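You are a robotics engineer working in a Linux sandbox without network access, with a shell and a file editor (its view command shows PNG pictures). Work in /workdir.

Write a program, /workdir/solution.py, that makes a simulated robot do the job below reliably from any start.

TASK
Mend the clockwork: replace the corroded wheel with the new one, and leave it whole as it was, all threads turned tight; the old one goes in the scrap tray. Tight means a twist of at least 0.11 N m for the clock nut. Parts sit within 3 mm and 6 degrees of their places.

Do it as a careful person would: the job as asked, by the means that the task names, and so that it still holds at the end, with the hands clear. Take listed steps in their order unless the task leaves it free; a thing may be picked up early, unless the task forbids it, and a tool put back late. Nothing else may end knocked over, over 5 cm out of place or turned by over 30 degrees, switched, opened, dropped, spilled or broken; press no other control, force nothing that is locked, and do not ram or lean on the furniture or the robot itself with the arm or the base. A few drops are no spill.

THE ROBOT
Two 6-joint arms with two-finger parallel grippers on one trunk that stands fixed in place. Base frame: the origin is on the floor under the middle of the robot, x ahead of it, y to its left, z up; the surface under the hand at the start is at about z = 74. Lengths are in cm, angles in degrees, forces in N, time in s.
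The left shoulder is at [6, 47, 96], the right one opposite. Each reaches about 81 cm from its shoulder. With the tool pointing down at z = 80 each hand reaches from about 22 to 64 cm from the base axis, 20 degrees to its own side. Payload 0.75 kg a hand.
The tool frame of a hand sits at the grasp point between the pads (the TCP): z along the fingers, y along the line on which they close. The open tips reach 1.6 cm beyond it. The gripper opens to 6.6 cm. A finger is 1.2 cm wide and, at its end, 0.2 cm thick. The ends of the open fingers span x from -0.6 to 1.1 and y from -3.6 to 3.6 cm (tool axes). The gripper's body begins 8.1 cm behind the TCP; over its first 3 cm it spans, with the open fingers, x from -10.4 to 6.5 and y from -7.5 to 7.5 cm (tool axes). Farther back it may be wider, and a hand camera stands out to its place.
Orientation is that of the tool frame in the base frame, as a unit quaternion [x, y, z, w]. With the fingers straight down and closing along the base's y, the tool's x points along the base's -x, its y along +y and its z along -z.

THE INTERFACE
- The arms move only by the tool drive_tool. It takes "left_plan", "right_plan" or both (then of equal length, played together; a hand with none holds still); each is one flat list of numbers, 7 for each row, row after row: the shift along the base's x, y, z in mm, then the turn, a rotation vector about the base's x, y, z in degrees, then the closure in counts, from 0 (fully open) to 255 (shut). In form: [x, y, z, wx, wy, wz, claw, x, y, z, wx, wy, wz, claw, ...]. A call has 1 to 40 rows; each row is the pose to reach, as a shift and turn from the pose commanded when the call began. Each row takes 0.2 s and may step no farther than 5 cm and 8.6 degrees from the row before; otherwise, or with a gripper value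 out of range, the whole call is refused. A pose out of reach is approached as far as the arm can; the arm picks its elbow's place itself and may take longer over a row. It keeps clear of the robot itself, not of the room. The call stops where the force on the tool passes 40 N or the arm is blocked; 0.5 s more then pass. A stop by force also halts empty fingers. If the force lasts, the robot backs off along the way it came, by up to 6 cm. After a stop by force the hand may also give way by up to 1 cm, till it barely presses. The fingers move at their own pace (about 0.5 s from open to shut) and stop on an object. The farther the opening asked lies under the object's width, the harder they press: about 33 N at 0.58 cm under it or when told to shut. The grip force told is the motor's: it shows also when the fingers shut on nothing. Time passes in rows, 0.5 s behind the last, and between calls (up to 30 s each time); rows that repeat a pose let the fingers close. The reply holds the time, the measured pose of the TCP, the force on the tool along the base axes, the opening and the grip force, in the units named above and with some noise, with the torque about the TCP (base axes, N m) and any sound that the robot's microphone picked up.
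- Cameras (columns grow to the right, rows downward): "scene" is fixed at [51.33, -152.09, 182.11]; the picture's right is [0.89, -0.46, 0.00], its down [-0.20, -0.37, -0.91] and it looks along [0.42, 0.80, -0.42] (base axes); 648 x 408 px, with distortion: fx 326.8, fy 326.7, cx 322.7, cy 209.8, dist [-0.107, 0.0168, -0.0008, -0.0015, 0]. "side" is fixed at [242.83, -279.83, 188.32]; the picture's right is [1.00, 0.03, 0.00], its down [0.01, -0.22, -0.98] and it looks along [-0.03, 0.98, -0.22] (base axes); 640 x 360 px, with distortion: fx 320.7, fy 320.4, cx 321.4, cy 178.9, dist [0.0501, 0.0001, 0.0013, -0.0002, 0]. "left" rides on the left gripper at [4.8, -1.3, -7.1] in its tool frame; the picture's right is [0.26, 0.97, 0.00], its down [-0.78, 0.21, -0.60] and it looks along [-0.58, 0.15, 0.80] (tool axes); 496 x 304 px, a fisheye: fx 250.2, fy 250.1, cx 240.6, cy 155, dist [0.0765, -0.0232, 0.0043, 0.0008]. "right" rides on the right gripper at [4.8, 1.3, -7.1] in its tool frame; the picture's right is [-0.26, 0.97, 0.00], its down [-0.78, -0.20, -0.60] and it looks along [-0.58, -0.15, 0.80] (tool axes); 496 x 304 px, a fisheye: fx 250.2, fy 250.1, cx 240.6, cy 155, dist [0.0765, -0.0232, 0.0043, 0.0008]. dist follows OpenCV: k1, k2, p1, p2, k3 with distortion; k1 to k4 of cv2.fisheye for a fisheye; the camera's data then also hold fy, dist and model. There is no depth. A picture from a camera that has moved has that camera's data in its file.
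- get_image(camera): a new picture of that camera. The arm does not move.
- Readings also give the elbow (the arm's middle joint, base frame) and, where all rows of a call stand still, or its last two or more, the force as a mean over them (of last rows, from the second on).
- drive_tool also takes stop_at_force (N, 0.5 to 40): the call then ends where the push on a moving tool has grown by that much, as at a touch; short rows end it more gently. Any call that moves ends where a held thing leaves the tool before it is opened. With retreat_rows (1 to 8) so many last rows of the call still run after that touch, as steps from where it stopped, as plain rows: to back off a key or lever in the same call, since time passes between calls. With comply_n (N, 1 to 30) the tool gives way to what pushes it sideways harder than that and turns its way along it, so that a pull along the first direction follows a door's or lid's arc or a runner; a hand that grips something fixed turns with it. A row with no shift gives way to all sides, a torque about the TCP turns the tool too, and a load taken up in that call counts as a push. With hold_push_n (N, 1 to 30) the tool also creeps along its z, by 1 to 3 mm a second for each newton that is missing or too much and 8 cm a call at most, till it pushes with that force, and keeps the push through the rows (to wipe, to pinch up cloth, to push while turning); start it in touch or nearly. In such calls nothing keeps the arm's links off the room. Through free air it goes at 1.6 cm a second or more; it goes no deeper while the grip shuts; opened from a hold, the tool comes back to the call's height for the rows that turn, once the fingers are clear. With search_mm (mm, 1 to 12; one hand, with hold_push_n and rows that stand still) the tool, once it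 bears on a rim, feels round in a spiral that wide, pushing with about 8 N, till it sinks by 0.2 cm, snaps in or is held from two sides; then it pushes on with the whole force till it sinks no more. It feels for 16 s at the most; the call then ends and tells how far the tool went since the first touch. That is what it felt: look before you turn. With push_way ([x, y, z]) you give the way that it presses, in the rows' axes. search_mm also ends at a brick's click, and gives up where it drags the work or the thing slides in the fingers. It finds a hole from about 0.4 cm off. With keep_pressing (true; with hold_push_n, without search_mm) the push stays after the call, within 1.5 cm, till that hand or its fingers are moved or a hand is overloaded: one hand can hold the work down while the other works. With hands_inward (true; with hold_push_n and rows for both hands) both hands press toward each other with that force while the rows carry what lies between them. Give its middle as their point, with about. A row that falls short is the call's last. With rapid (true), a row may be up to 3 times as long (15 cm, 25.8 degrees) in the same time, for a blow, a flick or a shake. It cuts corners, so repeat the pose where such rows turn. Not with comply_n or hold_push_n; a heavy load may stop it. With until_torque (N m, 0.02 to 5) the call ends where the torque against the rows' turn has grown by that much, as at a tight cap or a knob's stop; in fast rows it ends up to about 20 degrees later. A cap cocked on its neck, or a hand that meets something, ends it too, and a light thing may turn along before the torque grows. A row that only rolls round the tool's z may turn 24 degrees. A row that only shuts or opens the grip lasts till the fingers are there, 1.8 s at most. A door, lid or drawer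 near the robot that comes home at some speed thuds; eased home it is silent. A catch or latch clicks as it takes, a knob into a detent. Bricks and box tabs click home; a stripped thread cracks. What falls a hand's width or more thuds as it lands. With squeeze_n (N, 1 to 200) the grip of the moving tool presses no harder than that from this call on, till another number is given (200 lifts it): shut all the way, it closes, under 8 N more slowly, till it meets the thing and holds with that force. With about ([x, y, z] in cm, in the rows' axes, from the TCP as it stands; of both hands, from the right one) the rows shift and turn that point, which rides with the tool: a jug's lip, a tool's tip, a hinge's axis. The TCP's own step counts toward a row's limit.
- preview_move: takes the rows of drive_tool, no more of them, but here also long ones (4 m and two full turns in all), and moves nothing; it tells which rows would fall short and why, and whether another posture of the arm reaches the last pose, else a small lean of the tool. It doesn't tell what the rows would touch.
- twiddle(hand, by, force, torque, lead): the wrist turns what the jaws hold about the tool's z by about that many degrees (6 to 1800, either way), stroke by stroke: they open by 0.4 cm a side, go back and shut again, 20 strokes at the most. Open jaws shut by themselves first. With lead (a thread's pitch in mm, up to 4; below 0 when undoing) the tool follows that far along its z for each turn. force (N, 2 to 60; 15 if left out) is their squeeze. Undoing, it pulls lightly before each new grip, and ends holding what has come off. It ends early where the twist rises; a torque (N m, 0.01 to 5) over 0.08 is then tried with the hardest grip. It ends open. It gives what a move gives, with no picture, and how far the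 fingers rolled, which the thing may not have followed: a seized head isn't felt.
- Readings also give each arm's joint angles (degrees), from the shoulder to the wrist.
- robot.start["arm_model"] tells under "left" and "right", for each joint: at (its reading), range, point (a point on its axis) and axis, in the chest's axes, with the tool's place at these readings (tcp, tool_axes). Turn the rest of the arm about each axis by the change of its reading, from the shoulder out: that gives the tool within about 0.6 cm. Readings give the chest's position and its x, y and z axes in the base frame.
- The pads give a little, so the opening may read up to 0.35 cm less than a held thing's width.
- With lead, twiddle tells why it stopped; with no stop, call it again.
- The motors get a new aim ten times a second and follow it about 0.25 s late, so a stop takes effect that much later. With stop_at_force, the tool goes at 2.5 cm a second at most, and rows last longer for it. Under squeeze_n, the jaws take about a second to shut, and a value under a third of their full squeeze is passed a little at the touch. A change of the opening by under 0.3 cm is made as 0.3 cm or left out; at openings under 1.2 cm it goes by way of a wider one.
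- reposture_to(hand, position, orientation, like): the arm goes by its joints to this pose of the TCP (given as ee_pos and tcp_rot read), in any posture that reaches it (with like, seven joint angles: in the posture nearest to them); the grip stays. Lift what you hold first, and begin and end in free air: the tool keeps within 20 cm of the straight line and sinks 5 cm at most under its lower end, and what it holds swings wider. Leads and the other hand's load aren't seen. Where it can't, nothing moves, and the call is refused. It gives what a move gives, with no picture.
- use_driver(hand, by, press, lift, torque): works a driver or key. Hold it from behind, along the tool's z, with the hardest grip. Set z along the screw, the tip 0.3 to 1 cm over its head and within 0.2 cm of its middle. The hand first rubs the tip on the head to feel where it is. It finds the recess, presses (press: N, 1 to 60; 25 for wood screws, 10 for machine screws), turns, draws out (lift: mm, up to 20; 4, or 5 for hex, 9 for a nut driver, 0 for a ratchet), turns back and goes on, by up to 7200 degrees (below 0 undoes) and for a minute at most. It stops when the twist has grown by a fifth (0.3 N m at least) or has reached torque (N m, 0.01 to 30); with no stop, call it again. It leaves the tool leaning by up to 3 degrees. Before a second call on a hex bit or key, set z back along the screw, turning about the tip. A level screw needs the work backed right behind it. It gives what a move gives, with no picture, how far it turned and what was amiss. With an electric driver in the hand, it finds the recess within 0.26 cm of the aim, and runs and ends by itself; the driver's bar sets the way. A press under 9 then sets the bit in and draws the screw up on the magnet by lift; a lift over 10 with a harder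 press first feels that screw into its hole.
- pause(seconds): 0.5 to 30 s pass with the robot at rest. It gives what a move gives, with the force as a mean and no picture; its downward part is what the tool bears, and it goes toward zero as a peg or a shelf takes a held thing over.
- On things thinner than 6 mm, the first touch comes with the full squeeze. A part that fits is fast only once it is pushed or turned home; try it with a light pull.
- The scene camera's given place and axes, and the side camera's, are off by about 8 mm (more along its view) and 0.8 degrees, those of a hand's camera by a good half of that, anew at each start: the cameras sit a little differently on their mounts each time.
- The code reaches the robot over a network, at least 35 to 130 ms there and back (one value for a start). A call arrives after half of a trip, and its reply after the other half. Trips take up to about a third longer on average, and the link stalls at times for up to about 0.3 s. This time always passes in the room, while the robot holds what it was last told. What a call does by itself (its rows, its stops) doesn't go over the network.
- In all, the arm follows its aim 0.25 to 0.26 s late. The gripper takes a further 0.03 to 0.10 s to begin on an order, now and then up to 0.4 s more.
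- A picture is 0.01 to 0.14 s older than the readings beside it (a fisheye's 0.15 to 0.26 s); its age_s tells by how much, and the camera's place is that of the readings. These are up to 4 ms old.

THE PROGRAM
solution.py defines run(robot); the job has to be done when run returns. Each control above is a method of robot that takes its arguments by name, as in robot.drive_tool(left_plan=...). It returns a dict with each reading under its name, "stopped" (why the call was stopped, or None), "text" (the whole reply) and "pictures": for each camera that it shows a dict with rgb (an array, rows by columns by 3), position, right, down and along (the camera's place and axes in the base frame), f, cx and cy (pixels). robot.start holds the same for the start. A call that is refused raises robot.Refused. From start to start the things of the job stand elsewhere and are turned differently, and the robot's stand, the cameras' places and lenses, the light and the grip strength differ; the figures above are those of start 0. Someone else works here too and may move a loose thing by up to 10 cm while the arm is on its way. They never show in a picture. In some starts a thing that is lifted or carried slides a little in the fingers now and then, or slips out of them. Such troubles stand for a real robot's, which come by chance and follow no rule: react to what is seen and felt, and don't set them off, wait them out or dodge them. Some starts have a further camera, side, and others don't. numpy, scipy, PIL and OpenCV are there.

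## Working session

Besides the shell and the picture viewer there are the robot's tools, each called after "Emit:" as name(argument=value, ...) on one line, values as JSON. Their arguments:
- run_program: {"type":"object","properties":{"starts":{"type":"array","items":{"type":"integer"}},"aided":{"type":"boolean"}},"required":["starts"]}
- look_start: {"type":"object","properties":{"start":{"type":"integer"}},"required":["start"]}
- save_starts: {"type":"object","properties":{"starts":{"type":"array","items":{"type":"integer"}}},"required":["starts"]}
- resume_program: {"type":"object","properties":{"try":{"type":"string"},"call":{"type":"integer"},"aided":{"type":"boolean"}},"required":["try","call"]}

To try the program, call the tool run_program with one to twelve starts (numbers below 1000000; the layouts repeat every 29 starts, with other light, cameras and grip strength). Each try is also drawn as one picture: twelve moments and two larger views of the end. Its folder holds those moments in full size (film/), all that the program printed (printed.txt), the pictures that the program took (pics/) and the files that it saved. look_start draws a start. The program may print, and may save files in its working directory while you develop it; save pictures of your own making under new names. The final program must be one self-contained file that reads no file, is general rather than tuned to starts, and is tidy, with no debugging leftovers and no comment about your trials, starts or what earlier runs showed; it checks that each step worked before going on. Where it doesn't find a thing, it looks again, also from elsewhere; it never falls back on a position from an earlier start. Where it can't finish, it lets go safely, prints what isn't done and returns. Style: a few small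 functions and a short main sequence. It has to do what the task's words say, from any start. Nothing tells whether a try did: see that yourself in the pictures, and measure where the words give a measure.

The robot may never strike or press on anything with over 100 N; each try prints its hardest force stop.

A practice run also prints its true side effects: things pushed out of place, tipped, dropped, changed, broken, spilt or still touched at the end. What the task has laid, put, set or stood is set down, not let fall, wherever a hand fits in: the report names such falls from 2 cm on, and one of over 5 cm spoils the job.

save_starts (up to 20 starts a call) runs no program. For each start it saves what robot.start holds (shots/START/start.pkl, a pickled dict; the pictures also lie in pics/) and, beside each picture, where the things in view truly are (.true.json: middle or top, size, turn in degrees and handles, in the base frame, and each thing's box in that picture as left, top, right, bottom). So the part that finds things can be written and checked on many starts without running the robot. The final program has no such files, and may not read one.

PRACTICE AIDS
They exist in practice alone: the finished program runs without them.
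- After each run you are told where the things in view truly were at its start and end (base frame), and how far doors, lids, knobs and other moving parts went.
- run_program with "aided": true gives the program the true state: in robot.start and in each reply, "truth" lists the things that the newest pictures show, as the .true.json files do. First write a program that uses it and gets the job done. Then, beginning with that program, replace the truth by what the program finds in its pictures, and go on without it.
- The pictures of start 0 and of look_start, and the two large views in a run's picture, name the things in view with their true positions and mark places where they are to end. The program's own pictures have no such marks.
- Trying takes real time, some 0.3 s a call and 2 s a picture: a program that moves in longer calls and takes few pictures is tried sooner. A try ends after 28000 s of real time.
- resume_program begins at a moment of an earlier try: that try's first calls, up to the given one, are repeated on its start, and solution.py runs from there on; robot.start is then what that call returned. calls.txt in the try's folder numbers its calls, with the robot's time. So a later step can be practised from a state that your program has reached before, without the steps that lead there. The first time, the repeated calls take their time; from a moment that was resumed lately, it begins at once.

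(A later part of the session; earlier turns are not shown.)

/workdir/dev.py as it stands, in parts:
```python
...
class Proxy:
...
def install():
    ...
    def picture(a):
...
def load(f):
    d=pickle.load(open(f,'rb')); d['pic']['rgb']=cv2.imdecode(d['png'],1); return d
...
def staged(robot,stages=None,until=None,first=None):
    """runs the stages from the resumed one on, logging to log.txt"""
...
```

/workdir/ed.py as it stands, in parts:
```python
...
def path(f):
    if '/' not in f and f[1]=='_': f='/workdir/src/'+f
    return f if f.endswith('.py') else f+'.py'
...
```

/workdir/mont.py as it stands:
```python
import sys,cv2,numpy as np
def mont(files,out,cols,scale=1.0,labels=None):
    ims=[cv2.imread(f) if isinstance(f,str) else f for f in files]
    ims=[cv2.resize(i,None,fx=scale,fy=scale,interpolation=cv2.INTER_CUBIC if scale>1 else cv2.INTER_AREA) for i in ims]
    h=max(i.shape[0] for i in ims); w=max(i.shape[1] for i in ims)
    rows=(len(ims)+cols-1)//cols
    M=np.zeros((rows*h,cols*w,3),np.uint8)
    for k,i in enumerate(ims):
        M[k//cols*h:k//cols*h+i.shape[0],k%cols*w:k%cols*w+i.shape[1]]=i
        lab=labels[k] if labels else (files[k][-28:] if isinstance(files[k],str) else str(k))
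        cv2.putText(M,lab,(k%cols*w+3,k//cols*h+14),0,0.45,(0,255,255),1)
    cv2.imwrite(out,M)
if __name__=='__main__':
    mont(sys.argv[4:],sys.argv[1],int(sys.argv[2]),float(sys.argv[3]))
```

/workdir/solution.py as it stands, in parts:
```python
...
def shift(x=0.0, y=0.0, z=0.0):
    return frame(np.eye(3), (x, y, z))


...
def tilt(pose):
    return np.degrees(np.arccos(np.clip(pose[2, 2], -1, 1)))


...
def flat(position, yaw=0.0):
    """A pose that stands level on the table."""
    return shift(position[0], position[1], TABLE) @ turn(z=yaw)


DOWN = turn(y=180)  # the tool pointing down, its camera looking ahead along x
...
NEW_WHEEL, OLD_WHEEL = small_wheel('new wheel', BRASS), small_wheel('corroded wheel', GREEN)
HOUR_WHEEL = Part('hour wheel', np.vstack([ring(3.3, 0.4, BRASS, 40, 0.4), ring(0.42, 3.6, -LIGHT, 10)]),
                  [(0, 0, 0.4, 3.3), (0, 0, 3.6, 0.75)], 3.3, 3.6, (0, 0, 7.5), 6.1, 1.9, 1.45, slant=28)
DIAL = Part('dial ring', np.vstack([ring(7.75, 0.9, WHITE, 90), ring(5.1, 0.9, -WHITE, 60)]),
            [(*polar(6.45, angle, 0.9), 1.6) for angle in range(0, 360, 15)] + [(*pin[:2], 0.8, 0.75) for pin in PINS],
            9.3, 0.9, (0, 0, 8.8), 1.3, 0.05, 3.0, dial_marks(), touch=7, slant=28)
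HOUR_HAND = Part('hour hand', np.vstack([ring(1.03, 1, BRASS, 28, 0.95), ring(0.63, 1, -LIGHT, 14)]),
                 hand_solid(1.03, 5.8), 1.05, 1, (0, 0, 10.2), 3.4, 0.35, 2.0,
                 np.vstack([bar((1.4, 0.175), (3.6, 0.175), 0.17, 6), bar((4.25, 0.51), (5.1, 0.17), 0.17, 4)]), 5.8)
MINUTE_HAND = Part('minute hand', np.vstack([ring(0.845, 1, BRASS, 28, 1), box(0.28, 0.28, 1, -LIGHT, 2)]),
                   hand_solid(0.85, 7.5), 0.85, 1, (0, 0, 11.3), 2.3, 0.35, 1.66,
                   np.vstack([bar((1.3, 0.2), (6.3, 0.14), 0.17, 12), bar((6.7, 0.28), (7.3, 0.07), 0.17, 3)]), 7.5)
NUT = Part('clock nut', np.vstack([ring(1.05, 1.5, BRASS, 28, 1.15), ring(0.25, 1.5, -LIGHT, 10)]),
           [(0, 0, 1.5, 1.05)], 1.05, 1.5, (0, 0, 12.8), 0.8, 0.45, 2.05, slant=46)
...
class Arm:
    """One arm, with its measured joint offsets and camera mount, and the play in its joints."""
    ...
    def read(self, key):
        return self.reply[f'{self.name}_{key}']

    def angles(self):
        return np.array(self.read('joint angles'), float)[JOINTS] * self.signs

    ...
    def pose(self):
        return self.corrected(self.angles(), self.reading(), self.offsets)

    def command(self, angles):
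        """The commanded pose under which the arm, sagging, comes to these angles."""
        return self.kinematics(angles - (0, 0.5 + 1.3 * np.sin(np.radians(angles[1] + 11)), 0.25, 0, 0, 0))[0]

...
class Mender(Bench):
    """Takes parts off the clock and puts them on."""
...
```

```bash
cd /workdir && d=$(ls -d runs/*start163 | tail -1); echo $d; cat > x12.py <<P
import sys; sys.path.insert(0,'/workdir')
import dev
from dev import *
def begin(robot):
    install(); P[0]=p=Proxy(robot); B[0]=b=pickle.load(open('/workdir/$d/state_make_room.pkl','rb'))[2]; b.stage=0
    for a in b.arms: a.robot=p; a.reply=robot.start; a.aim=a.command(a.angles()); a.claw=0
    b.fitted=set(); b.busy=b.arms[1]; t=b.table
    t.places.update({MINUTE_HAND:flat((32.6,-34.2),16)@shift(x=-3.3),HOUR_HAND:flat((28.5,-28.7),44)@shift(x=-2.3),NUT:flat((34.6,-39.1)),
        HOUR_WHEEL:flat((31.5,-55.1)),DIAL:flat((31.3,-55.7),-90)@shift(x=-0.7),OLD_WHEEL:flat((46.9,-41.1))@shift(z=0.4)})
    b.fell=(NEW_WHEEL,flat((36,-4))@shift(z=9))
    let_go,grab=Arm.let_go,Arm.grab
    def lg(a):
        a.picture(); print('  release at',a.pose()[:3,3],'tilt',tilt(a.pose()@DOWN),'F',a.read('ft_force'),a.angles()); let_go(a); a.picture()
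    def gb(a,*r):
        a.picture(); print('  grab at',a.pose()[:3,3],'tilt',tilt(a.pose()@DOWN),'F',a.read('ft_force'),a.angles()); ok=grab(a,*r); a.picture(); return ok
    Arm.let_go,Arm.grab=lg,gb
    return b,None
dev.begin=begin
def run(robot): LIMIT[0]=500; staged(robot,stages=[('fit',Mender.fit_wheel)])
P
cp x12.py solution.py
```

```text
runs/084_start163
```

Emit:
resume_program(try="081_start163", call=533, aided=true)

```text
start 163: the program ran to its end; ended at 1187 s after 315 calls; force stops 0; side effects: none; picture: runs/085_start163/film.png
truly, at the start (base frame, cm): clock movement middle [42.7, -14.1, 80.8], turned -65.0 degrees; hour wheel middle [42.7, -14.1, 83.3], turned -65.0 degrees; new wheel middle [39.9, 6.8, 74.9], turned 134.0 degrees; dial ring middle [43.4, -13.8, 83.2], turned -65.0 degrees; minute hand middle [45.7, -12.7, 85.8], turned -65.0 degrees; hour hand middle [44.8, -13.1, 84.7], turned -65.0 degrees; clock nut middle [42.7, -14.1, 87.1], turned -65.0 degrees; corroded wheel middle [38.8, -12.7, 81.7], turned -65.0 degrees; scrap tray top [47.0, -41.0, 74.4], turned -90.0 degrees; scrap tray middle [47.0, -41.0, 75.2], turned -90.0 degrees; leaflet middle [69.7, -34.8, 87.3], turned -93.0 degrees
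truly, at the end (base frame, cm): clock movement middle [42.7, -14.1, 80.8], turned -65.0 degrees; hour wheel middle [31.5, -55.1, 75.8], turned -116.0 degrees; new wheel middle [38.3, -0.3, 74.9], turned -126.0 degrees; dial ring middle [31.3, -55.7, 74.4], turned -180.0 degrees; minute hand middle [32.6, -34.2, 74.5], turned -74.0 degrees; hour hand middle [28.5, -28.7, 74.5], turned -46.0 degrees; clock nut middle [34.6, -39.1, 74.7], turned -38.0 degrees; corroded wheel middle [46.9, -41.1, 75.3], turned -45.0 degrees; scrap tray top [47.0, -41.0, 74.4], turned -90.0 degrees; scrap tray middle [47.0, -41.0, 75.2], turned -90.0 degrees
done None RuntimeError('time') lost ['new wheel'] calls 315 pics 65 real 506
```

```bash
cd /workdir && cp old/solution_081.py solution.py; d=$(ls -d runs/*start163 | tail -1); echo $d; grep -E 'STATE|truth new|HUNT|HOLD|release|grab|>>|Error|Trouble' $d/log.txt | cut -c1-200
```

```text
runs/085_start163
      truth new wheel [34.2, 0.4, 74.9] yaw 47 tilt 180 z [74.0, 75.7]
  release at [36.56 -3.96 94.93] tilt 1.8479585547619322 F [0.3, 0.1, -2.0] [53.8 38.5 52.4  0.7 92.  24. ]
=== STATE lost1_new_wheel t=627.5 calls 5
  [2] HUNT new wheel#0 0.91 [34.03  0.71 74.1 ] yaw -0 tilt 1 (11s) truth [34.2, 0.4, 74.9] yaw 47 tilt 180 z [74.0, 75.7]
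  [5] HUNT new wheel#0 0.82 [34.1   0.42 74.29] yaw -0 tilt 1 (2s) truth [34.2, 0.4, 74.9] yaw 47 tilt 180 z [74.0, 75.7]
  HOLD right new wheel#0 hits 0 cost 1.4 turned 60 usual True tilt 11
  grab at [34.2   1.06 76.45] tilt 10.121629163342028 F [-3.1, -5.4, 1.3] [58.5 66.4 35.3  1.5 89.5 -4. ]
    grip grab<take<pick 6.03 26.6 N at [34.13  0.98 76.29] F [0.9, -0.2, 7.2]
      truth new wheel [34.3, 0.9, 79.6] yaw 46 tilt 179 z [78.7, 80.5]
      truth new wheel [34.5, 1.8, 77.5] yaw -37 tilt 111 z [73.3, 81.7]
  release at [32.91  2.55 78.31] tilt 58.86027528567793 F [0.2, 0.9, 0.9] [ 78.   64.6  54.2 -58.   82.2 137.7]
      truth new wheel [37.1, 1.0, 74.9] yaw -28 tilt 180 z [74.0, 75.7]
  [14] HUNT new wheel#0 0.87 [36.94  0.99 74.13] yaw -0 tilt 3 (11s) truth [37.1, 1.0, 74.9] yaw -28 tilt 180 z [74.0, 75.7]
  [17] HUNT new wheel#0 0.79 [36.95  1.05 74.31] yaw -0 tilt 1 (2s) truth [37.1, 1.0, 74.9] yaw -28 tilt 180 z [74.0, 75.7]
  HOLD right new wheel#0 hits 0 cost 0.7 turned 60 usual True tilt 5
  grab at [37.01  1.55 76.28] tilt 5.943095029282824 F [3.6, 5.5, 0.0] [56.6 68.6 30.8  0.9 87.7 -5.7]
    grip grab<take<pick 6.03 26.2 N at [36.99  1.51 76.69] F [-3.9, -6.9, -1.0]
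      truth new wheel [37.1, 1.0, 75.3] yaw -29 tilt 180 z [74.4, 76.1]
      truth new wheel [37.0, 0.9, 79.0] yaw -28 tilt 179 z [78.0, 79.9]
      truth new wheel [34.7, 1.5, 77.5] yaw 210 tilt 115 z [73.7, 81.3]
  release at [33.19  2.28 78.28] tilt 58.74679682799087 F [-1.4, -6.3, 0.9] [ 77.6  64.6  54.3 -58.   82.4 137.3]
      truth new wheel [37.1, 1.0, 74.9] yaw 256 tilt 180 z [74.0, 75.7]
  [26] HUNT new wheel#0 0.83 [36.98  0.94 74.11] yaw -1 tilt 3 (12s) truth [37.1, 1.0, 74.9] yaw 256 tilt 180 z [74.0, 75.7]
  [29] HUNT new wheel#0 0.85 [36.99  0.99 74.34] yaw -1 tilt 1 (2s) truth [37.1, 1.0, 74.9] yaw 256 tilt 180 z [74.0, 75.7]
  HOLD right new wheel#0 hits 0 cost 0.7 turned 60 usual True tilt 5
      truth new wheel [37.1, 0.9, 74.9] yaw 257 tilt 179 z [73.9, 75.8]
  grab at [36.95  1.64 76.62] tilt 4.910070112234736 F [4.2, 7.5, -0.8] [56.5 66.7 33.9  1.4 85.5 -4.6]
    grip grab<take<pick 5.98 26.4 N at [36.86  1.59 76.51] F [6.1, 8.8, -0.1]
      truth new wheel [36.9, 1.0, 74.9] yaw 258 tilt 179 z [74.0, 75.8]
      truth new wheel [37.0, 1.0, 79.0] yaw 258 tilt 179 z [78.2, 79.9]
      truth new wheel [34.5, 1.6, 77.3] yaw 159 tilt 115 z [74.2, 80.5]
  release at [32.86  2.31 78.28] tilt 59.12296173542263 F [-0.2, -2.7, 1.8] [ 78.1  64.6  54.5 -58.2  82.7 136.9]
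  [38] HUNT new wheel#0 0.79 [36.45  1.57 74.08] yaw -0 tilt 1 (13s) truth None
  [41] HUNT new wheel#0 0.83 [36.44  1.6  74.3 ] yaw -0 tilt 0 (3s) truth None
  HOLD right new wheel#0 hits 0 cost 0.7 turned 60 usual True tilt 5
  grab at [36.46  2.16 76.4 ] tilt 5.501211392151696 F [3.5, 6.8, -1.1] [57.4 68.9 29.8  0.7 87.9 -5.2]
    grip grab<take<pick 6.01 26.2 N at [36.36  2.12 76.35] F [5.6, 8.6, 0.3]
      truth new wheel [36.4, 1.6, 74.9] yaw 172 tilt 180 z [74.0, 75.7]
      truth new wheel [36.7, 1.6, 79.1] yaw 171 tilt 179 z [78.1, 80.0]
      truth new wheel [34.6, 1.5, 77.2] yaw 63 tilt 115 z [74.0, 80.3]
  release at [32.96  2.24 78.07] tilt 58.61757199773914 F [-0.2, -1.1, -0.1] [ 77.8  64.8  54.3 -57.7  82.5 136.7]
  [50] HUNT new wheel#0 0.87 [37.42  0.47 74.14] yaw 0 tilt 1 (14s) truth None
  [53] HUNT new wheel#0 0.87 [37.45  0.47 74.33] yaw -0 tilt 2 (2s) truth None
  HOLD right new wheel#0 hits 0 cost 1.1 turned 75 usual True tilt 6
  grab at [37.31  1.12 76.37] tilt 5.96160022145614 F [-1.5, -3.0, -0.3] [ 56.5  67.1  33.6  -0.4  86.2 -20.8]
    grip grab<take<pick 5.96 25.4 N at [37.21  1.19 76.39] F [0.5, 0.5, 0.9]
      truth new wheel [37.3, 0.5, 74.9] yaw 80 tilt 180 z [74.0, 75.7]
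      truth new wheel [37.8, 0.7, 79.4] yaw 79 tilt 179 z [78.5, 80.4]
      truth new wheel [34.4, 1.4, 77.2] yaw -29 tilt 115 z [73.4, 80.9]
  release at [32.83  2.1  78.09] tilt 58.707621263892726 F [0.8, 1.2, 0.1] [ 77.9  64.4  55.2 -57.8  82.3 137.5]
      truth new wheel [38.3, -0.3, 74.9] yaw -36 tilt 180 z [74.0, 75.7]
  [62] HUNT new wheel#0 0.79 [38.15 -0.25 74.11] yaw 0 tilt 2 (13s) truth [38.3, -0.3, 74.9] yaw -36 tilt 180 z [74.0, 75.7]
    if time.time()-T0>LIMIT[0]: raise RuntimeError('time')
RuntimeError: time
```

```bash
cd /workdir && cmp solution.py old/solution_081.py && echo same; wc -l src/*.py job.py solution.py; cat src/g_work.py
```

```text
same
    88 src/a_geometry.py
   165 src/b_shapes.py
   131 src/c_vision.py
   319 src/d_arm.py
   122 src/e_table.py
   278 src/f_bench.py
   450 src/g_work.py
    19 src/z_main.py
  1586 job.py
  1581 solution.py
  4739 total
# ---------------------------------------------------------------- the work

THREAD = 2250.0     # how far the nut turns from its first thread to tight

Hold = namedtuple('Hold', 'cost tool turned usual hits')


class Mender(Bench):
    """Takes parts off the clock and puts them on."""

    loose = 0.0                 # how far the nut is from tight, in degrees
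    finished = frozenset()      # the parts of the front that are back in their places

    def seat(self, arm, part):
        """A part's pose on the clock; a round one is turned the way in which the hand gets at it."""
        seat = self.clock @ shift(*part.seat)
        if part.marks is not None:
            return seat
        ahead = arm.outward(seat[:3, 3]) - heading(seat)
        if any(part.seat[:2]):      # beside the arbor: face it, or face away from it
            ahead = min(bearing(part.seat), bearing(part.seat) - 180, key=lambda way: abs(wrap(way - ahead)))
        return seat @ turn(z=ahead)

    def pitch(self, arm, part):
        """How far the tool leans against a round part, so that this is level on the clock."""
        return arm.pitch(part, self.seat(arm, part)) if part.marks is None else 0

    def hover(self, arm, part, height):
        """Hold the tool over a part's seat, its foot at this height, and look; gives the tool's pose at the seat."""
        for _ in range(3):
            grasp = arm.grasp(part, self.pitch(arm, part))
            self.travel(arm, shift(z=height - part.seat[2]) @ self.seat(arm, part) @ grasp)
            if self.see_clock(arm):
                return self.seat(arm, part) @ grasp
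            self.find_clock(arm)
        raise Trouble('the clock does not show from close by')

    def handhold(self, arm, part, pitch):
        """The best way for an arm to take a loose part: with the grip for mounting it, if there is room for that."""
        place, hull, holds = self.table.places[part], gripper_hull(part.width + 1.6), []
        costs = self.table.awkwardness(arm, part, np.array([spot_of(place)]), beside=False)[0]
        for turned in part.grips:
            pose = place @ turn(z=turned)
            for extra in 0, 15, -15, -30:
                tool = pose @ arm.grasp(part, arm.pitch(part, pose, pitch) + extra)
                usual = not extra and (not turned or part.marks is None or part.on_side)
                hits = sum((self.headroom(apply(tool, hull), margin, part) < -0.4).sum() for margin in (0, 0.3, 0.6))
                cost = costs[round(heading(pose) / 15)] + 3 * hits ** 0.7 + 8 * (not usual) + 90 * arm.strained(tool)
                holds.append(Hold(cost + tilt(tool @ DOWN) / 8 + abs(extra) / 12, tool, turned, usual, hits))
        return min(holds, key=lambda hold: hold.cost)

    def locate(self, arm, part, pitch=0):
        """Hover over a loose part and measure where it lies; gives the way to take it."""
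        for _ in range(4):
            place, hold = self.table.places[part], self.handhold(arm, part, pitch)
            self.travel(arm, hold.tool @ shift(z=-4))
            score, pose = self.sight(arm.look(), part, place, 3, np.clip(part.radius / 12, 0.12, 0.25))
            self.table.places[part], tool = pose, pose @ inv(place) @ hold.tool
            if not score and lies_flat(place) and not part.upright:
                raise Lost(part, place)
            if norm(twist(hold.tool, tool)[:2]) < 1.5:
                return hold._replace(tool=tool)
        raise Trouble(f'the {part.name} does not show from close by')

    def take(self, arm, part, pitch):
        """Lift a loose part; gives the hold."""
        hold, place = self.locate(arm, part, pitch), self.table.places[part]
        arm.grip(part.width + 1.6)
        arm.servo(hold.tool @ shift(z=-1), near=0.2)
        if part.height <= 1 and lies_flat(place):    # feel for the table, to hold a low part by its whole height
            arm.slide(shift(z=-1) @ hold.tool, force=4.5)
            arm.ease()
        else:
            arm.reach(hold.tool @ shift(z=0.4 * (part is DIAL)))
        if not arm.grab(part, place, hold.turned):
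            raise Lost(part, place)
        if place[2, 3] < TABLE + 5:
            arm.move(shift(z=4.5) @ hold.tool)
        elif not arm.draw_up(11):       # on the clock it may be caught
            raise Lost(part, place)
        return hold

    def pick(self, arm, part, pitch=0):
        """Take a loose part with its usual grip; one that lies badly for that is laid anew first."""
        for _ in range(6):
            taker = min(self.arms, key=lambda other: self.handhold(other, part, pitch).cost + 60 * (other is not arm))
            hold = self.take(taker, part, pitch)
            if taker is arm and hold.usual and (part.upright or lies_flat(self.table.places[part])):
                arm.look()
                return
            self.put(taker, self.table.free_place(part, {taker, arm}, hold.turned))
        raise Trouble(f'the {part.name} could not be taken')

    def put(self, arm, place):
        """Set the part in the fingers down; elsewhere on the table if something has come into its way."""
        part = arm.load
        for early in 1.6, 2.1, 2.1, 2.4:    # a part that touches early everywhere hangs low in the fingers
            place = place if part.marks is not None else self.table.facing(arm, part, place)
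            goal = arm.reachable(place @ inv(arm.held), arm.held[:3, 3])
            self.travel(arm, shift(z=4.5) @ goal)
            arm.move(shift(z=1.8) @ goal)
            if arm.slide(shift(z=-0.7) @ goal, arm.held[:3, 3], part.touch, guided=9) < early:
                arm.let_go()
                self.table.places[part] = place
                return
            arm.move(shift(z=4.5) @ goal)
            self.table.wood &= abs(CELLS - spot_of(place)) > min(part.radius + part.blade, 4) + 2
            place = self.table.free_place(part, [arm])
        raise Trouble(f'the {part.name} could not be set down')

    def make_room(self):
        """Keep a place for each part that comes off; the new wheel gives way if the dial fits nowhere else."""
        table, arms = self.table, [self.worker]
        if not table.kept:
            self.survey([TRAY, NEW_WHEEL])
        crowded = table.best_place(DIAL, arms)[1] > 25
        table.kept[DIAL] = table.free_place(DIAL, arms, but=[NEW_WHEEL] if crowded else [])
        if table.in_the_way(NEW_WHEEL):
            place = table.free_place(NEW_WHEEL, arms)
            self.put(self.carry(NEW_WHEEL, place), place)
        table.kept[OLD_WHEEL], _ = table.best_place(OLD_WHEEL, self.arms)    # for handing a wheel over
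        for part in MINUTE_HAND, HOUR_HAND, NUT:
            table.kept[part] = table.free_place(part, arms)

    def stroke(self, angle, **options):
        """Grip the nut anew and turn it; tells whether its twist stopped that.

        A long stroke turns about the wrist's own axis, a short one holds the nut with the middle of the pads.
        """
        arm, centre = self.worker, PADS * (abs(angle) < 100)
        arm.load = None
        arm.grip(NUT.width + 1.4)
        arm.roll(-angle / 2 - arm.angles()[5])
        nut = self.clock @ shift(*NUT.seat) @ shift(z=np.interp(self.loose, (0, THREAD), (-0.5, 0)))
        nut = nut @ turn(z=heading(arm.pose() @ DOWN) - heading(nut))
        arm.servo(nut @ shift(x=centre - PADS) @ arm.grasp(NUT), 0.12, 0.2, (centre, 0, 1))
        if not arm.grab(NUT, nut):
            raise Lost(NUT, nut)
        start = arm.angles()[5]
        arm.roll(angle / 2 - start, -0.5 * angle / THREAD, centre, **options)
        self.loose -= arm.angles()[5] - start
        return 'torque' in (arm.reply['stopped'] or '')

    def unscrew(self):
        """Undo the nut till a light pull brings it off."""
        arm = self.worker
        if self.loose > THREAD - 100 and self.lift_off(arm, NUT, 9):
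            return True
        top = self.hover(arm, NUT, 13)
        for _ in range(14):
            self.stroke(-90 if self.loose < 80 else -2 * ROLL)
            here = arm.pose()
            if self.loose > THREAD - 100 or here[2, 3] > top[2, 3] + 0.5:
                if arm.slide(shift(z=2) @ here, force=9, guided=9) < 0.1:
                    return True
                arm.slide(here, guided=9)
        arm.let_go()
        return False

    def take_hold(self, arm, part):
        """Shut the fingers on a part at its seat; tells whether it is there."""
        goal = shift(z=-0.5 * (part is DIAL)) @ self.hover(arm, part, 13)
        arm.grip(part.width + 1.5)
        arm.servo(shift(z=1) @ goal, near=0.15)
        arm.reach(goal)
        return arm.grab(part, self.seat(arm, part))

    def lift_off(self, arm, part, force):
        """Take hold of a part on the clock and draw it off; tells whether it came."""
        if self.take_hold(arm, part) and arm.draw_up(force):
            return True
        arm.let_go()
        return False

    def take_off(self, arm, part):
        forces = [11] * 8 if part is DIAL else (10, 20, 30)
        if not (self.unscrew() if part is NUT else any(self.lift_off(arm, part, force) for force in forces)):
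            raise Trouble(f'the {part.name} does not come off')
        self.fitted.remove(part)

    def fetch(self, arm, part, pitch=0):
        if part in self.fitted:
            self.take_off(arm, part)
        elif arm.load is not part:
            self.pick(arm, part, pitch)

    def strip(self, but=None):
        """Take off all that lies over the small wheel and lay it on the table, the hour wheel inside the dial."""
        arm, table = self.worker, self.table
        for part in FRONT:
            if part in self.fitted or part is not but and table.in_the_way(part):
                self.fetch(arm, part)
                self.put(arm, table.places[DIAL] if part is HOUR_WHEEL else table.free_place(part, [arm]))
                self.locate(arm, part)

    def aim(self, arm, rise, near):
        """Hold the load over its seat by so much; gives the tool's pose at the seat and the load's foot."""
        part, foot = arm.load, arm.held[:3, 3]
        goal = self.seat(arm, part) @ inv(arm.held)
        if norm(arm.error(shift(z=rise) @ goal)[:3]) > 1.5:
            self.travel(arm, shift(z=rise) @ goal)
        arm.servo(shift(z=rise) @ goal, near, 0.25, foot, 0.3 if part is DIAL else 1.5)
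        return goal, foot

    def mount(self, arm):
        """Put the part in the fingers on its post."""
        part = arm.load
        for _ in range(8):
            self.aim(arm, 15 - part.seat[2], 0.3)
            if not self.see_clock(arm):
                self.find_clock(arm)
                continue
            self.aim(arm, part.entry + 0.8, 0.15)
            self.see_clock(arm)
            goal, foot = self.aim(arm, part.entry + 0.5, 0.07)
            for _ in range(2):
                left = arm.slide(shift(z=-0.3) @ goal, foot, part.touch, part.entry + 0.3)
                if left < 0.75 or part in (DIAL, NUT):      # these two have no rim to feel round on
                    break
                arm.feel()
            self.see_clock(arm)
            rim = np.multiply(PINS, (1, 1, 0)) * (part is DIAL)
            gaps = apply(inv(self.seat(arm, part)) @ arm.pose() @ arm.held, rim) - rim
            if gaps[:, 2].max() < 0.45 and norm(gaps.mean(0)[:2]) < 0.45:
                arm.let_go()
                self.fitted.add(part)
                self.table.places.pop(part, None)
                return
            arm.slide(shift(z=part.entry + 0.8) @ goal, foot, 11, 9)
        raise Trouble(f'the {part.name} does not go on')

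    def porter(self, wheel, *places):
        """The arm that best reaches a wheel at all these places (None: on its post), and the pitch it needs."""
        def pitch(arm):
            poses = [self.seat(arm, wheel) if at is None else self.table.facing(arm, wheel, at) for at in places]
            return max(arm.pitch(wheel, pose) for pose in poses)

        arm = min(self.worker, self.helper, key=pitch)
        return arm, pitch(arm)

    def carry(self, wheel, place):
        """Pick up a wheel that is bound for a place, with the arm that best reaches both; gives that arm."""
        arm, pitch = self.porter(wheel, self.table.places[wheel], place)
        self.pick(arm, wheel, pitch)
        return arm

    def scrap(self):
        """Take the corroded wheel to the tray, from hand to hand by way of the table if need be."""
        places = self.table.places
        for count in range(5):
            self.see_tray()
            if OLD_WHEEL in self.fitted:
                arm, pitch = self.porter(OLD_WHEEL, None, places[TRAY])
                arm, place = (arm, None) if pitch <= 10 else (self.worker, self.table.free_place(OLD_WHEEL, self.arms))
                self.take_off(arm, OLD_WHEEL)
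            elif count and (abs((inv(places[TRAY]) @ places[OLD_WHEEL])[:2, 3]) < (3.4, 2.4)).all():
                return
            else:
                arm, place = self.carry(OLD_WHEEL, places[TRAY]), None
            self.put(arm, places[TRAY] @ shift(z=0.4) if place is None else place)
            self.locate(arm, OLD_WHEEL)
        raise Trouble('the corroded wheel is not in the tray')

    def fit_wheel(self):
        """Bring the new wheel to its post, from hand to hand by way of the table if need be."""
        for relays in range(3):
            arm, pitch = self.porter(NEW_WHEEL, None, self.table.places.get(NEW_WHEEL))
            if pitch <= 10 or relays == 2 or NEW_WHEEL in self.fitted:
                break
            arm, _ = self.porter(NEW_WHEEL, self.table.places[NEW_WHEEL])
            place = self.table.free_place(NEW_WHEEL, [arm] if self.pitch(arm, NEW_WHEEL) <= 10 else self.arms)
            self.put(self.carry(NEW_WHEEL, place), place)
        self.fetch(arm, NEW_WHEEL, pitch)
        self.mount(arm)

    def put_back(self, part):
        self.fetch(self.worker, part, self.pitch(self.worker, part))
        self.mount(self.worker)

    def press_home(self):
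        """Press the hour hand onto its pipe with the fingertips, one on each side of the arbor, till it snaps on."""
        arm, hub = self.worker, shift(*HOUR_HAND.seat) @ shift(z=HOUR_HAND.height + TIPS) @ DOWN
        for _ in range(4):
            self.hover(arm, HOUR_HAND, 14)
            arm.grip(1.6)
            arm.servo(shift(z=1) @ self.clock @ hub, near=0.15)
            self.see_clock(arm)
            arm.servo(shift(z=0.8) @ self.clock @ hub, near=0.06)
            for force in 10, 17, 24, 30:
                left = arm.slide(shift(z=-1) @ self.clock @ hub, force=force, guided=1.4)
                if arm.snapped:
                    break
            arm.move(shift(z=4) @ self.clock @ hub)
            if arm.snapped:
                return
        if abs(left - 1) > 0.25:
            raise Trouble('the hour hand is not pressed home')

    def tighten(self):
        """Run the nut down and turn it tight; tells whether it went all the way down first."""
        for _ in range(12):
            if self.stroke(2 * ROLL, until_torque=0.07) or self.loose < 150:
                for torque in (0.13, 0.13, 0.12, 0.11) if self.loose < 800 else (0.13,):
                    if self.stroke(95, until_torque=torque):
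                        return self.loose < 800
        return False

    def fit_nut(self):
        """Set the nut on and turn it tight; one that binds early or never takes is undone and set on again."""
        for _ in range(4):
            if NUT not in self.fitted:
                self.loose = THREAD
                self.put_back(NUT)
            tight = self.tighten()
            self.worker.let_go()
            if tight:
                return
            self.loose = THREAD
            self.take_off(self.worker, NUT)
        raise Trouble('the nut does not turn tight')

    def hand_angle(self, part):
        """How far a clock hand points past twelve."""
        arm, marks = self.worker, part.marks[part.marks[:, 0] > 4.6 * (part is MINUTE_HAND)]
        arm.grip(6.6)
        for ahead, yaw in (0, 0), (3, -20), (3, 20), (0, 0):
            self.travel(arm, self.clock @ shift(ahead, 0, 17.5) @ turn(z=yaw) @ DOWN)
            view = self.see_clock(arm)
            if not view:
                self.find_clock(arm)
                continue
            pose, score = search([view], marks, self.seat(arm, part), 0, 0.13, np.arange(-30, 30, 0.5))
            pose, share = fit([(view, marks)], pose, pose, (0.01, 0.02, 0.02, 0.1, 0.5, 5), (3, 2, 2))
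            if min(score, share) > 0.5:
                return wrap(heading(pose) - heading(self.clock))
        raise Trouble(f'the {part.name} does not show on the dial')

    def straighten(self, part, radius, width):
        """Bring a loose clock hand to twelve by closing the fingers round its blade; tells whether it is there."""
        arm = self.worker
        for near in 2.5, 2.5, 3, 4, 5:
            angle = self.hand_angle(part)
            if abs(angle) < near:
                return True
            goal = self.seat(arm, part) @ shift(x=radius, z=TIPS - 0.4) @ DOWN
            arm.grip(width + 2 + radius * abs(angle) / 28)
            self.travel(arm, shift(z=4) @ goal)
            arm.move(shift(z=1) @ goal)
            arm.slide(goal)
            self.see_clock(arm)
            arm.servo(self.seat(arm, part) @ shift(x=radius, z=TIPS - 0.4) @ DOWN, near=0.07, level=0.2)
            arm.grip(width)
            arm.grip(3)
            arm.move(shift(z=4) @ goal)
        return False

    def fit_hour_hand(self):
        """Press the hour hand home at twelve; that fixes its turn, so one that is askew comes off again."""
        for near in 4.5, 4.5, 4.5, 5:
            self.put_back(HOUR_HAND)
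            if not self.worker.snapped:
                self.straighten(HOUR_HAND, 4.2, 1.2)
                self.press_home()
            if abs(self.hand_angle(HOUR_HAND)) < near:
                return
        raise Trouble('the hour hand does not point to twelve')

    def rebuild(self):
        """Put the front back, from the lowest part up that is not in its place."""
        steps = {HOUR_HAND: self.fit_hour_hand, NUT: self.fit_nut}
        self.finished &= self.fitted
        for part in reversed(FRONT):
            if part not in self.finished:
                steps[part]() if part in steps else self.put_back(part)
                self.finished |= {part}

    def set_minute_hand(self):
        """Bring the minute hand, which the nut drags along, back to twelve."""
        if not self.straighten(MINUTE_HAND, 6.6, 0.7):
            raise Trouble('the minute hand does not point to twelve')

    def tip_back(self, shape):
        """Take a toppled part and let it tip a quarter turn toward its foot on a bare place; gives that place."""
        arm, (pitch, swing) = self.worker, (-50, -57) if shape.radius > 2 else (-35, -50)
        self.pick(arm, shape, 0 if shape.on_side else pitch)
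        place = self.table.free_place(shape, [arm])
        lean = turn(x=-48 * np.sign(arm.held[1, 1])) if shape.on_side else turn(x=-18 * arm.side) @ turn(y=swing)
        tool = lean @ DOWN @ shift(*-apply(arm.held, (0, 0, shape.height / 2)))

        def cost(goal):
            room = self.headroom(apply(goal, gripper_hull(3)), 2, shape).min()
            return abs(arm.course(goal)[1]).sum() / 100 + 9 * arm.strained(goal) - min(0, room)

        goal = min((place @ shift(z=max(1.4, shape.radius + 0.3)) @ turn(z=yaw) @ tool for yaw in range(0, 360, 15)),
                   key=cost)
        for height in 3, 1, 0:
            self.travel(arm, shift(z=height) @ goal)
        arm.let_go()
        return place

    def recover(self, part, last):
        """Find a lost part, on its post or elsewhere, and see that it stands on its foot where a hand gets at it."""
        arm, small = self.worker, part.radius < 2
        if small and abs(spot_of(last) - spot_of(self.clock)) < 3:
            seated = self.take_hold(arm, part)
            arm.let_go()
            if seated:
                return self.fitted.add(part)
        for _ in range(8):
            shape = self.look_for(part, last)
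            last = self.table.places.get(shape, last)
            if small and HOUR_WHEEL in self.fitted and (not shape or self.handhold(arm, shape, 0).hits > 4):
                self.strip(but=part)
            elif not shape:
                raise Trouble(f'the {part.name} was not found')
            elif shape.upright:
                last = self.tip_back(shape)
            else:
                offset = twist(self.seat(arm, part), last)
                if norm(offset[:3]) < 0.6 and (part is not DIAL or norm(offset[3:]) < 4):
                    self.fitted.add(part)
                return
        raise Trouble(f'the {part.name} does not stay on its foot')

    def attempt(self, step):
        """Do a step; if a part gets lost in it, recover that and take the step up again."""
        lost = {}
        for _ in range(15):
            try:
                for part in reversed([*lost]):
                    self.recover(part, lost[part])
                    del lost[part]
                return step(self)
            except Lost as loss:
                self.busy.let_go()
                self.fitted.discard(loss.part)
                self.table.places.pop(loss.part, None)
                lost[loss.part.upright or loss.part] = loss.pose
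        raise Trouble('the parts keep getting lost')

    def withdraw(self):
        """Set down whatever is still in the fingers and draw both hands back."""
        for arm in self.arms:
            with suppress(Trouble, arm.robot.Refused):
                if arm.load:
                    self.put(arm, self.table.free_place(arm.load, [arm]))
            with suppress(Trouble, arm.robot.Refused):
                if arm is self.busy:
                    arm.let_go()
                    self.rest(arm)
```

```bash
cd /workdir && cat ends.py; python3 ends.py 81
```

```text
"""ends.py RUN : last picture of each try, and the searches for lost parts (long think after a picture)"""
import sys,glob,cv2
from mont import mont
ims=[];labs=[]
for d in sorted(glob.glob(f'runs/{int(sys.argv[1]):03d}_*')):
    c=[l.split() for l in open(d+'/calls.txt')]; k=-1; out=[]; idx=[i for i,x in enumerate(c) if x[3]=='get_image']
    for k,i in enumerate(idx[:-1]):
        if k>24 and i-idx[k-1]<=6 and idx[k-1]-idx[k-2]<=6 and 5<float(c[i][1])-float(c[idx[k-1]][1])<9 and 5<float(c[idx[k-1]][1])-float(c[idx[k-2]][1])<9 and abs(float(c[i][1])-2*float(c[idx[k-1]][1])+float(c[idx[k-2]][1]))<0.7: out.append(k+3)
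    print(d,len(idx),'pictures; three-view searches end at',out)
    fs=sorted(glob.glob(d+'/pics/*.png'),key=lambda f:int(f.split('/')[-1].split('_')[0]))
    ims.append(cv2.imread(fs[-1])[:210,70:400]); labs.append(d[-3:])
mont(ims,'v/m1.png',4,1,labs)
runs/081_start157 89 pictures; three-view searches end at [44, 47, 48]
runs/081_start158 85 pictures; three-view searches end at [38, 49, 52]
runs/081_start159 93 pictures; three-view searches end at [55, 58, 64, 67]
runs/081_start160 92 pictures; three-view searches end at [63]
runs/081_start161 75 pictures; three-view searches end at []
runs/081_start162 83 pictures; three-view searches end at []
runs/081_start163 140 pictures; three-view searches end at [47, 50, 54, 57, 61, 64, 68, 71, 75, 78, 82, 85, 89, 92, 96, 99, 103, 106, 110, 113, 117, 120, 124, 127, 131, 134, 138, 141]
runs/081_start164 79 pictures; three-view searches end at [38]
runs/081_start165 84 pictures; three-view searches end at [47, 50]
runs/081_start166 88 pictures; three-view searches end at [45, 48, 49]
runs/081_start167 85 pictures; three-view searches end at []
runs/081_start168 81 pictures; three-view searches end at []
```

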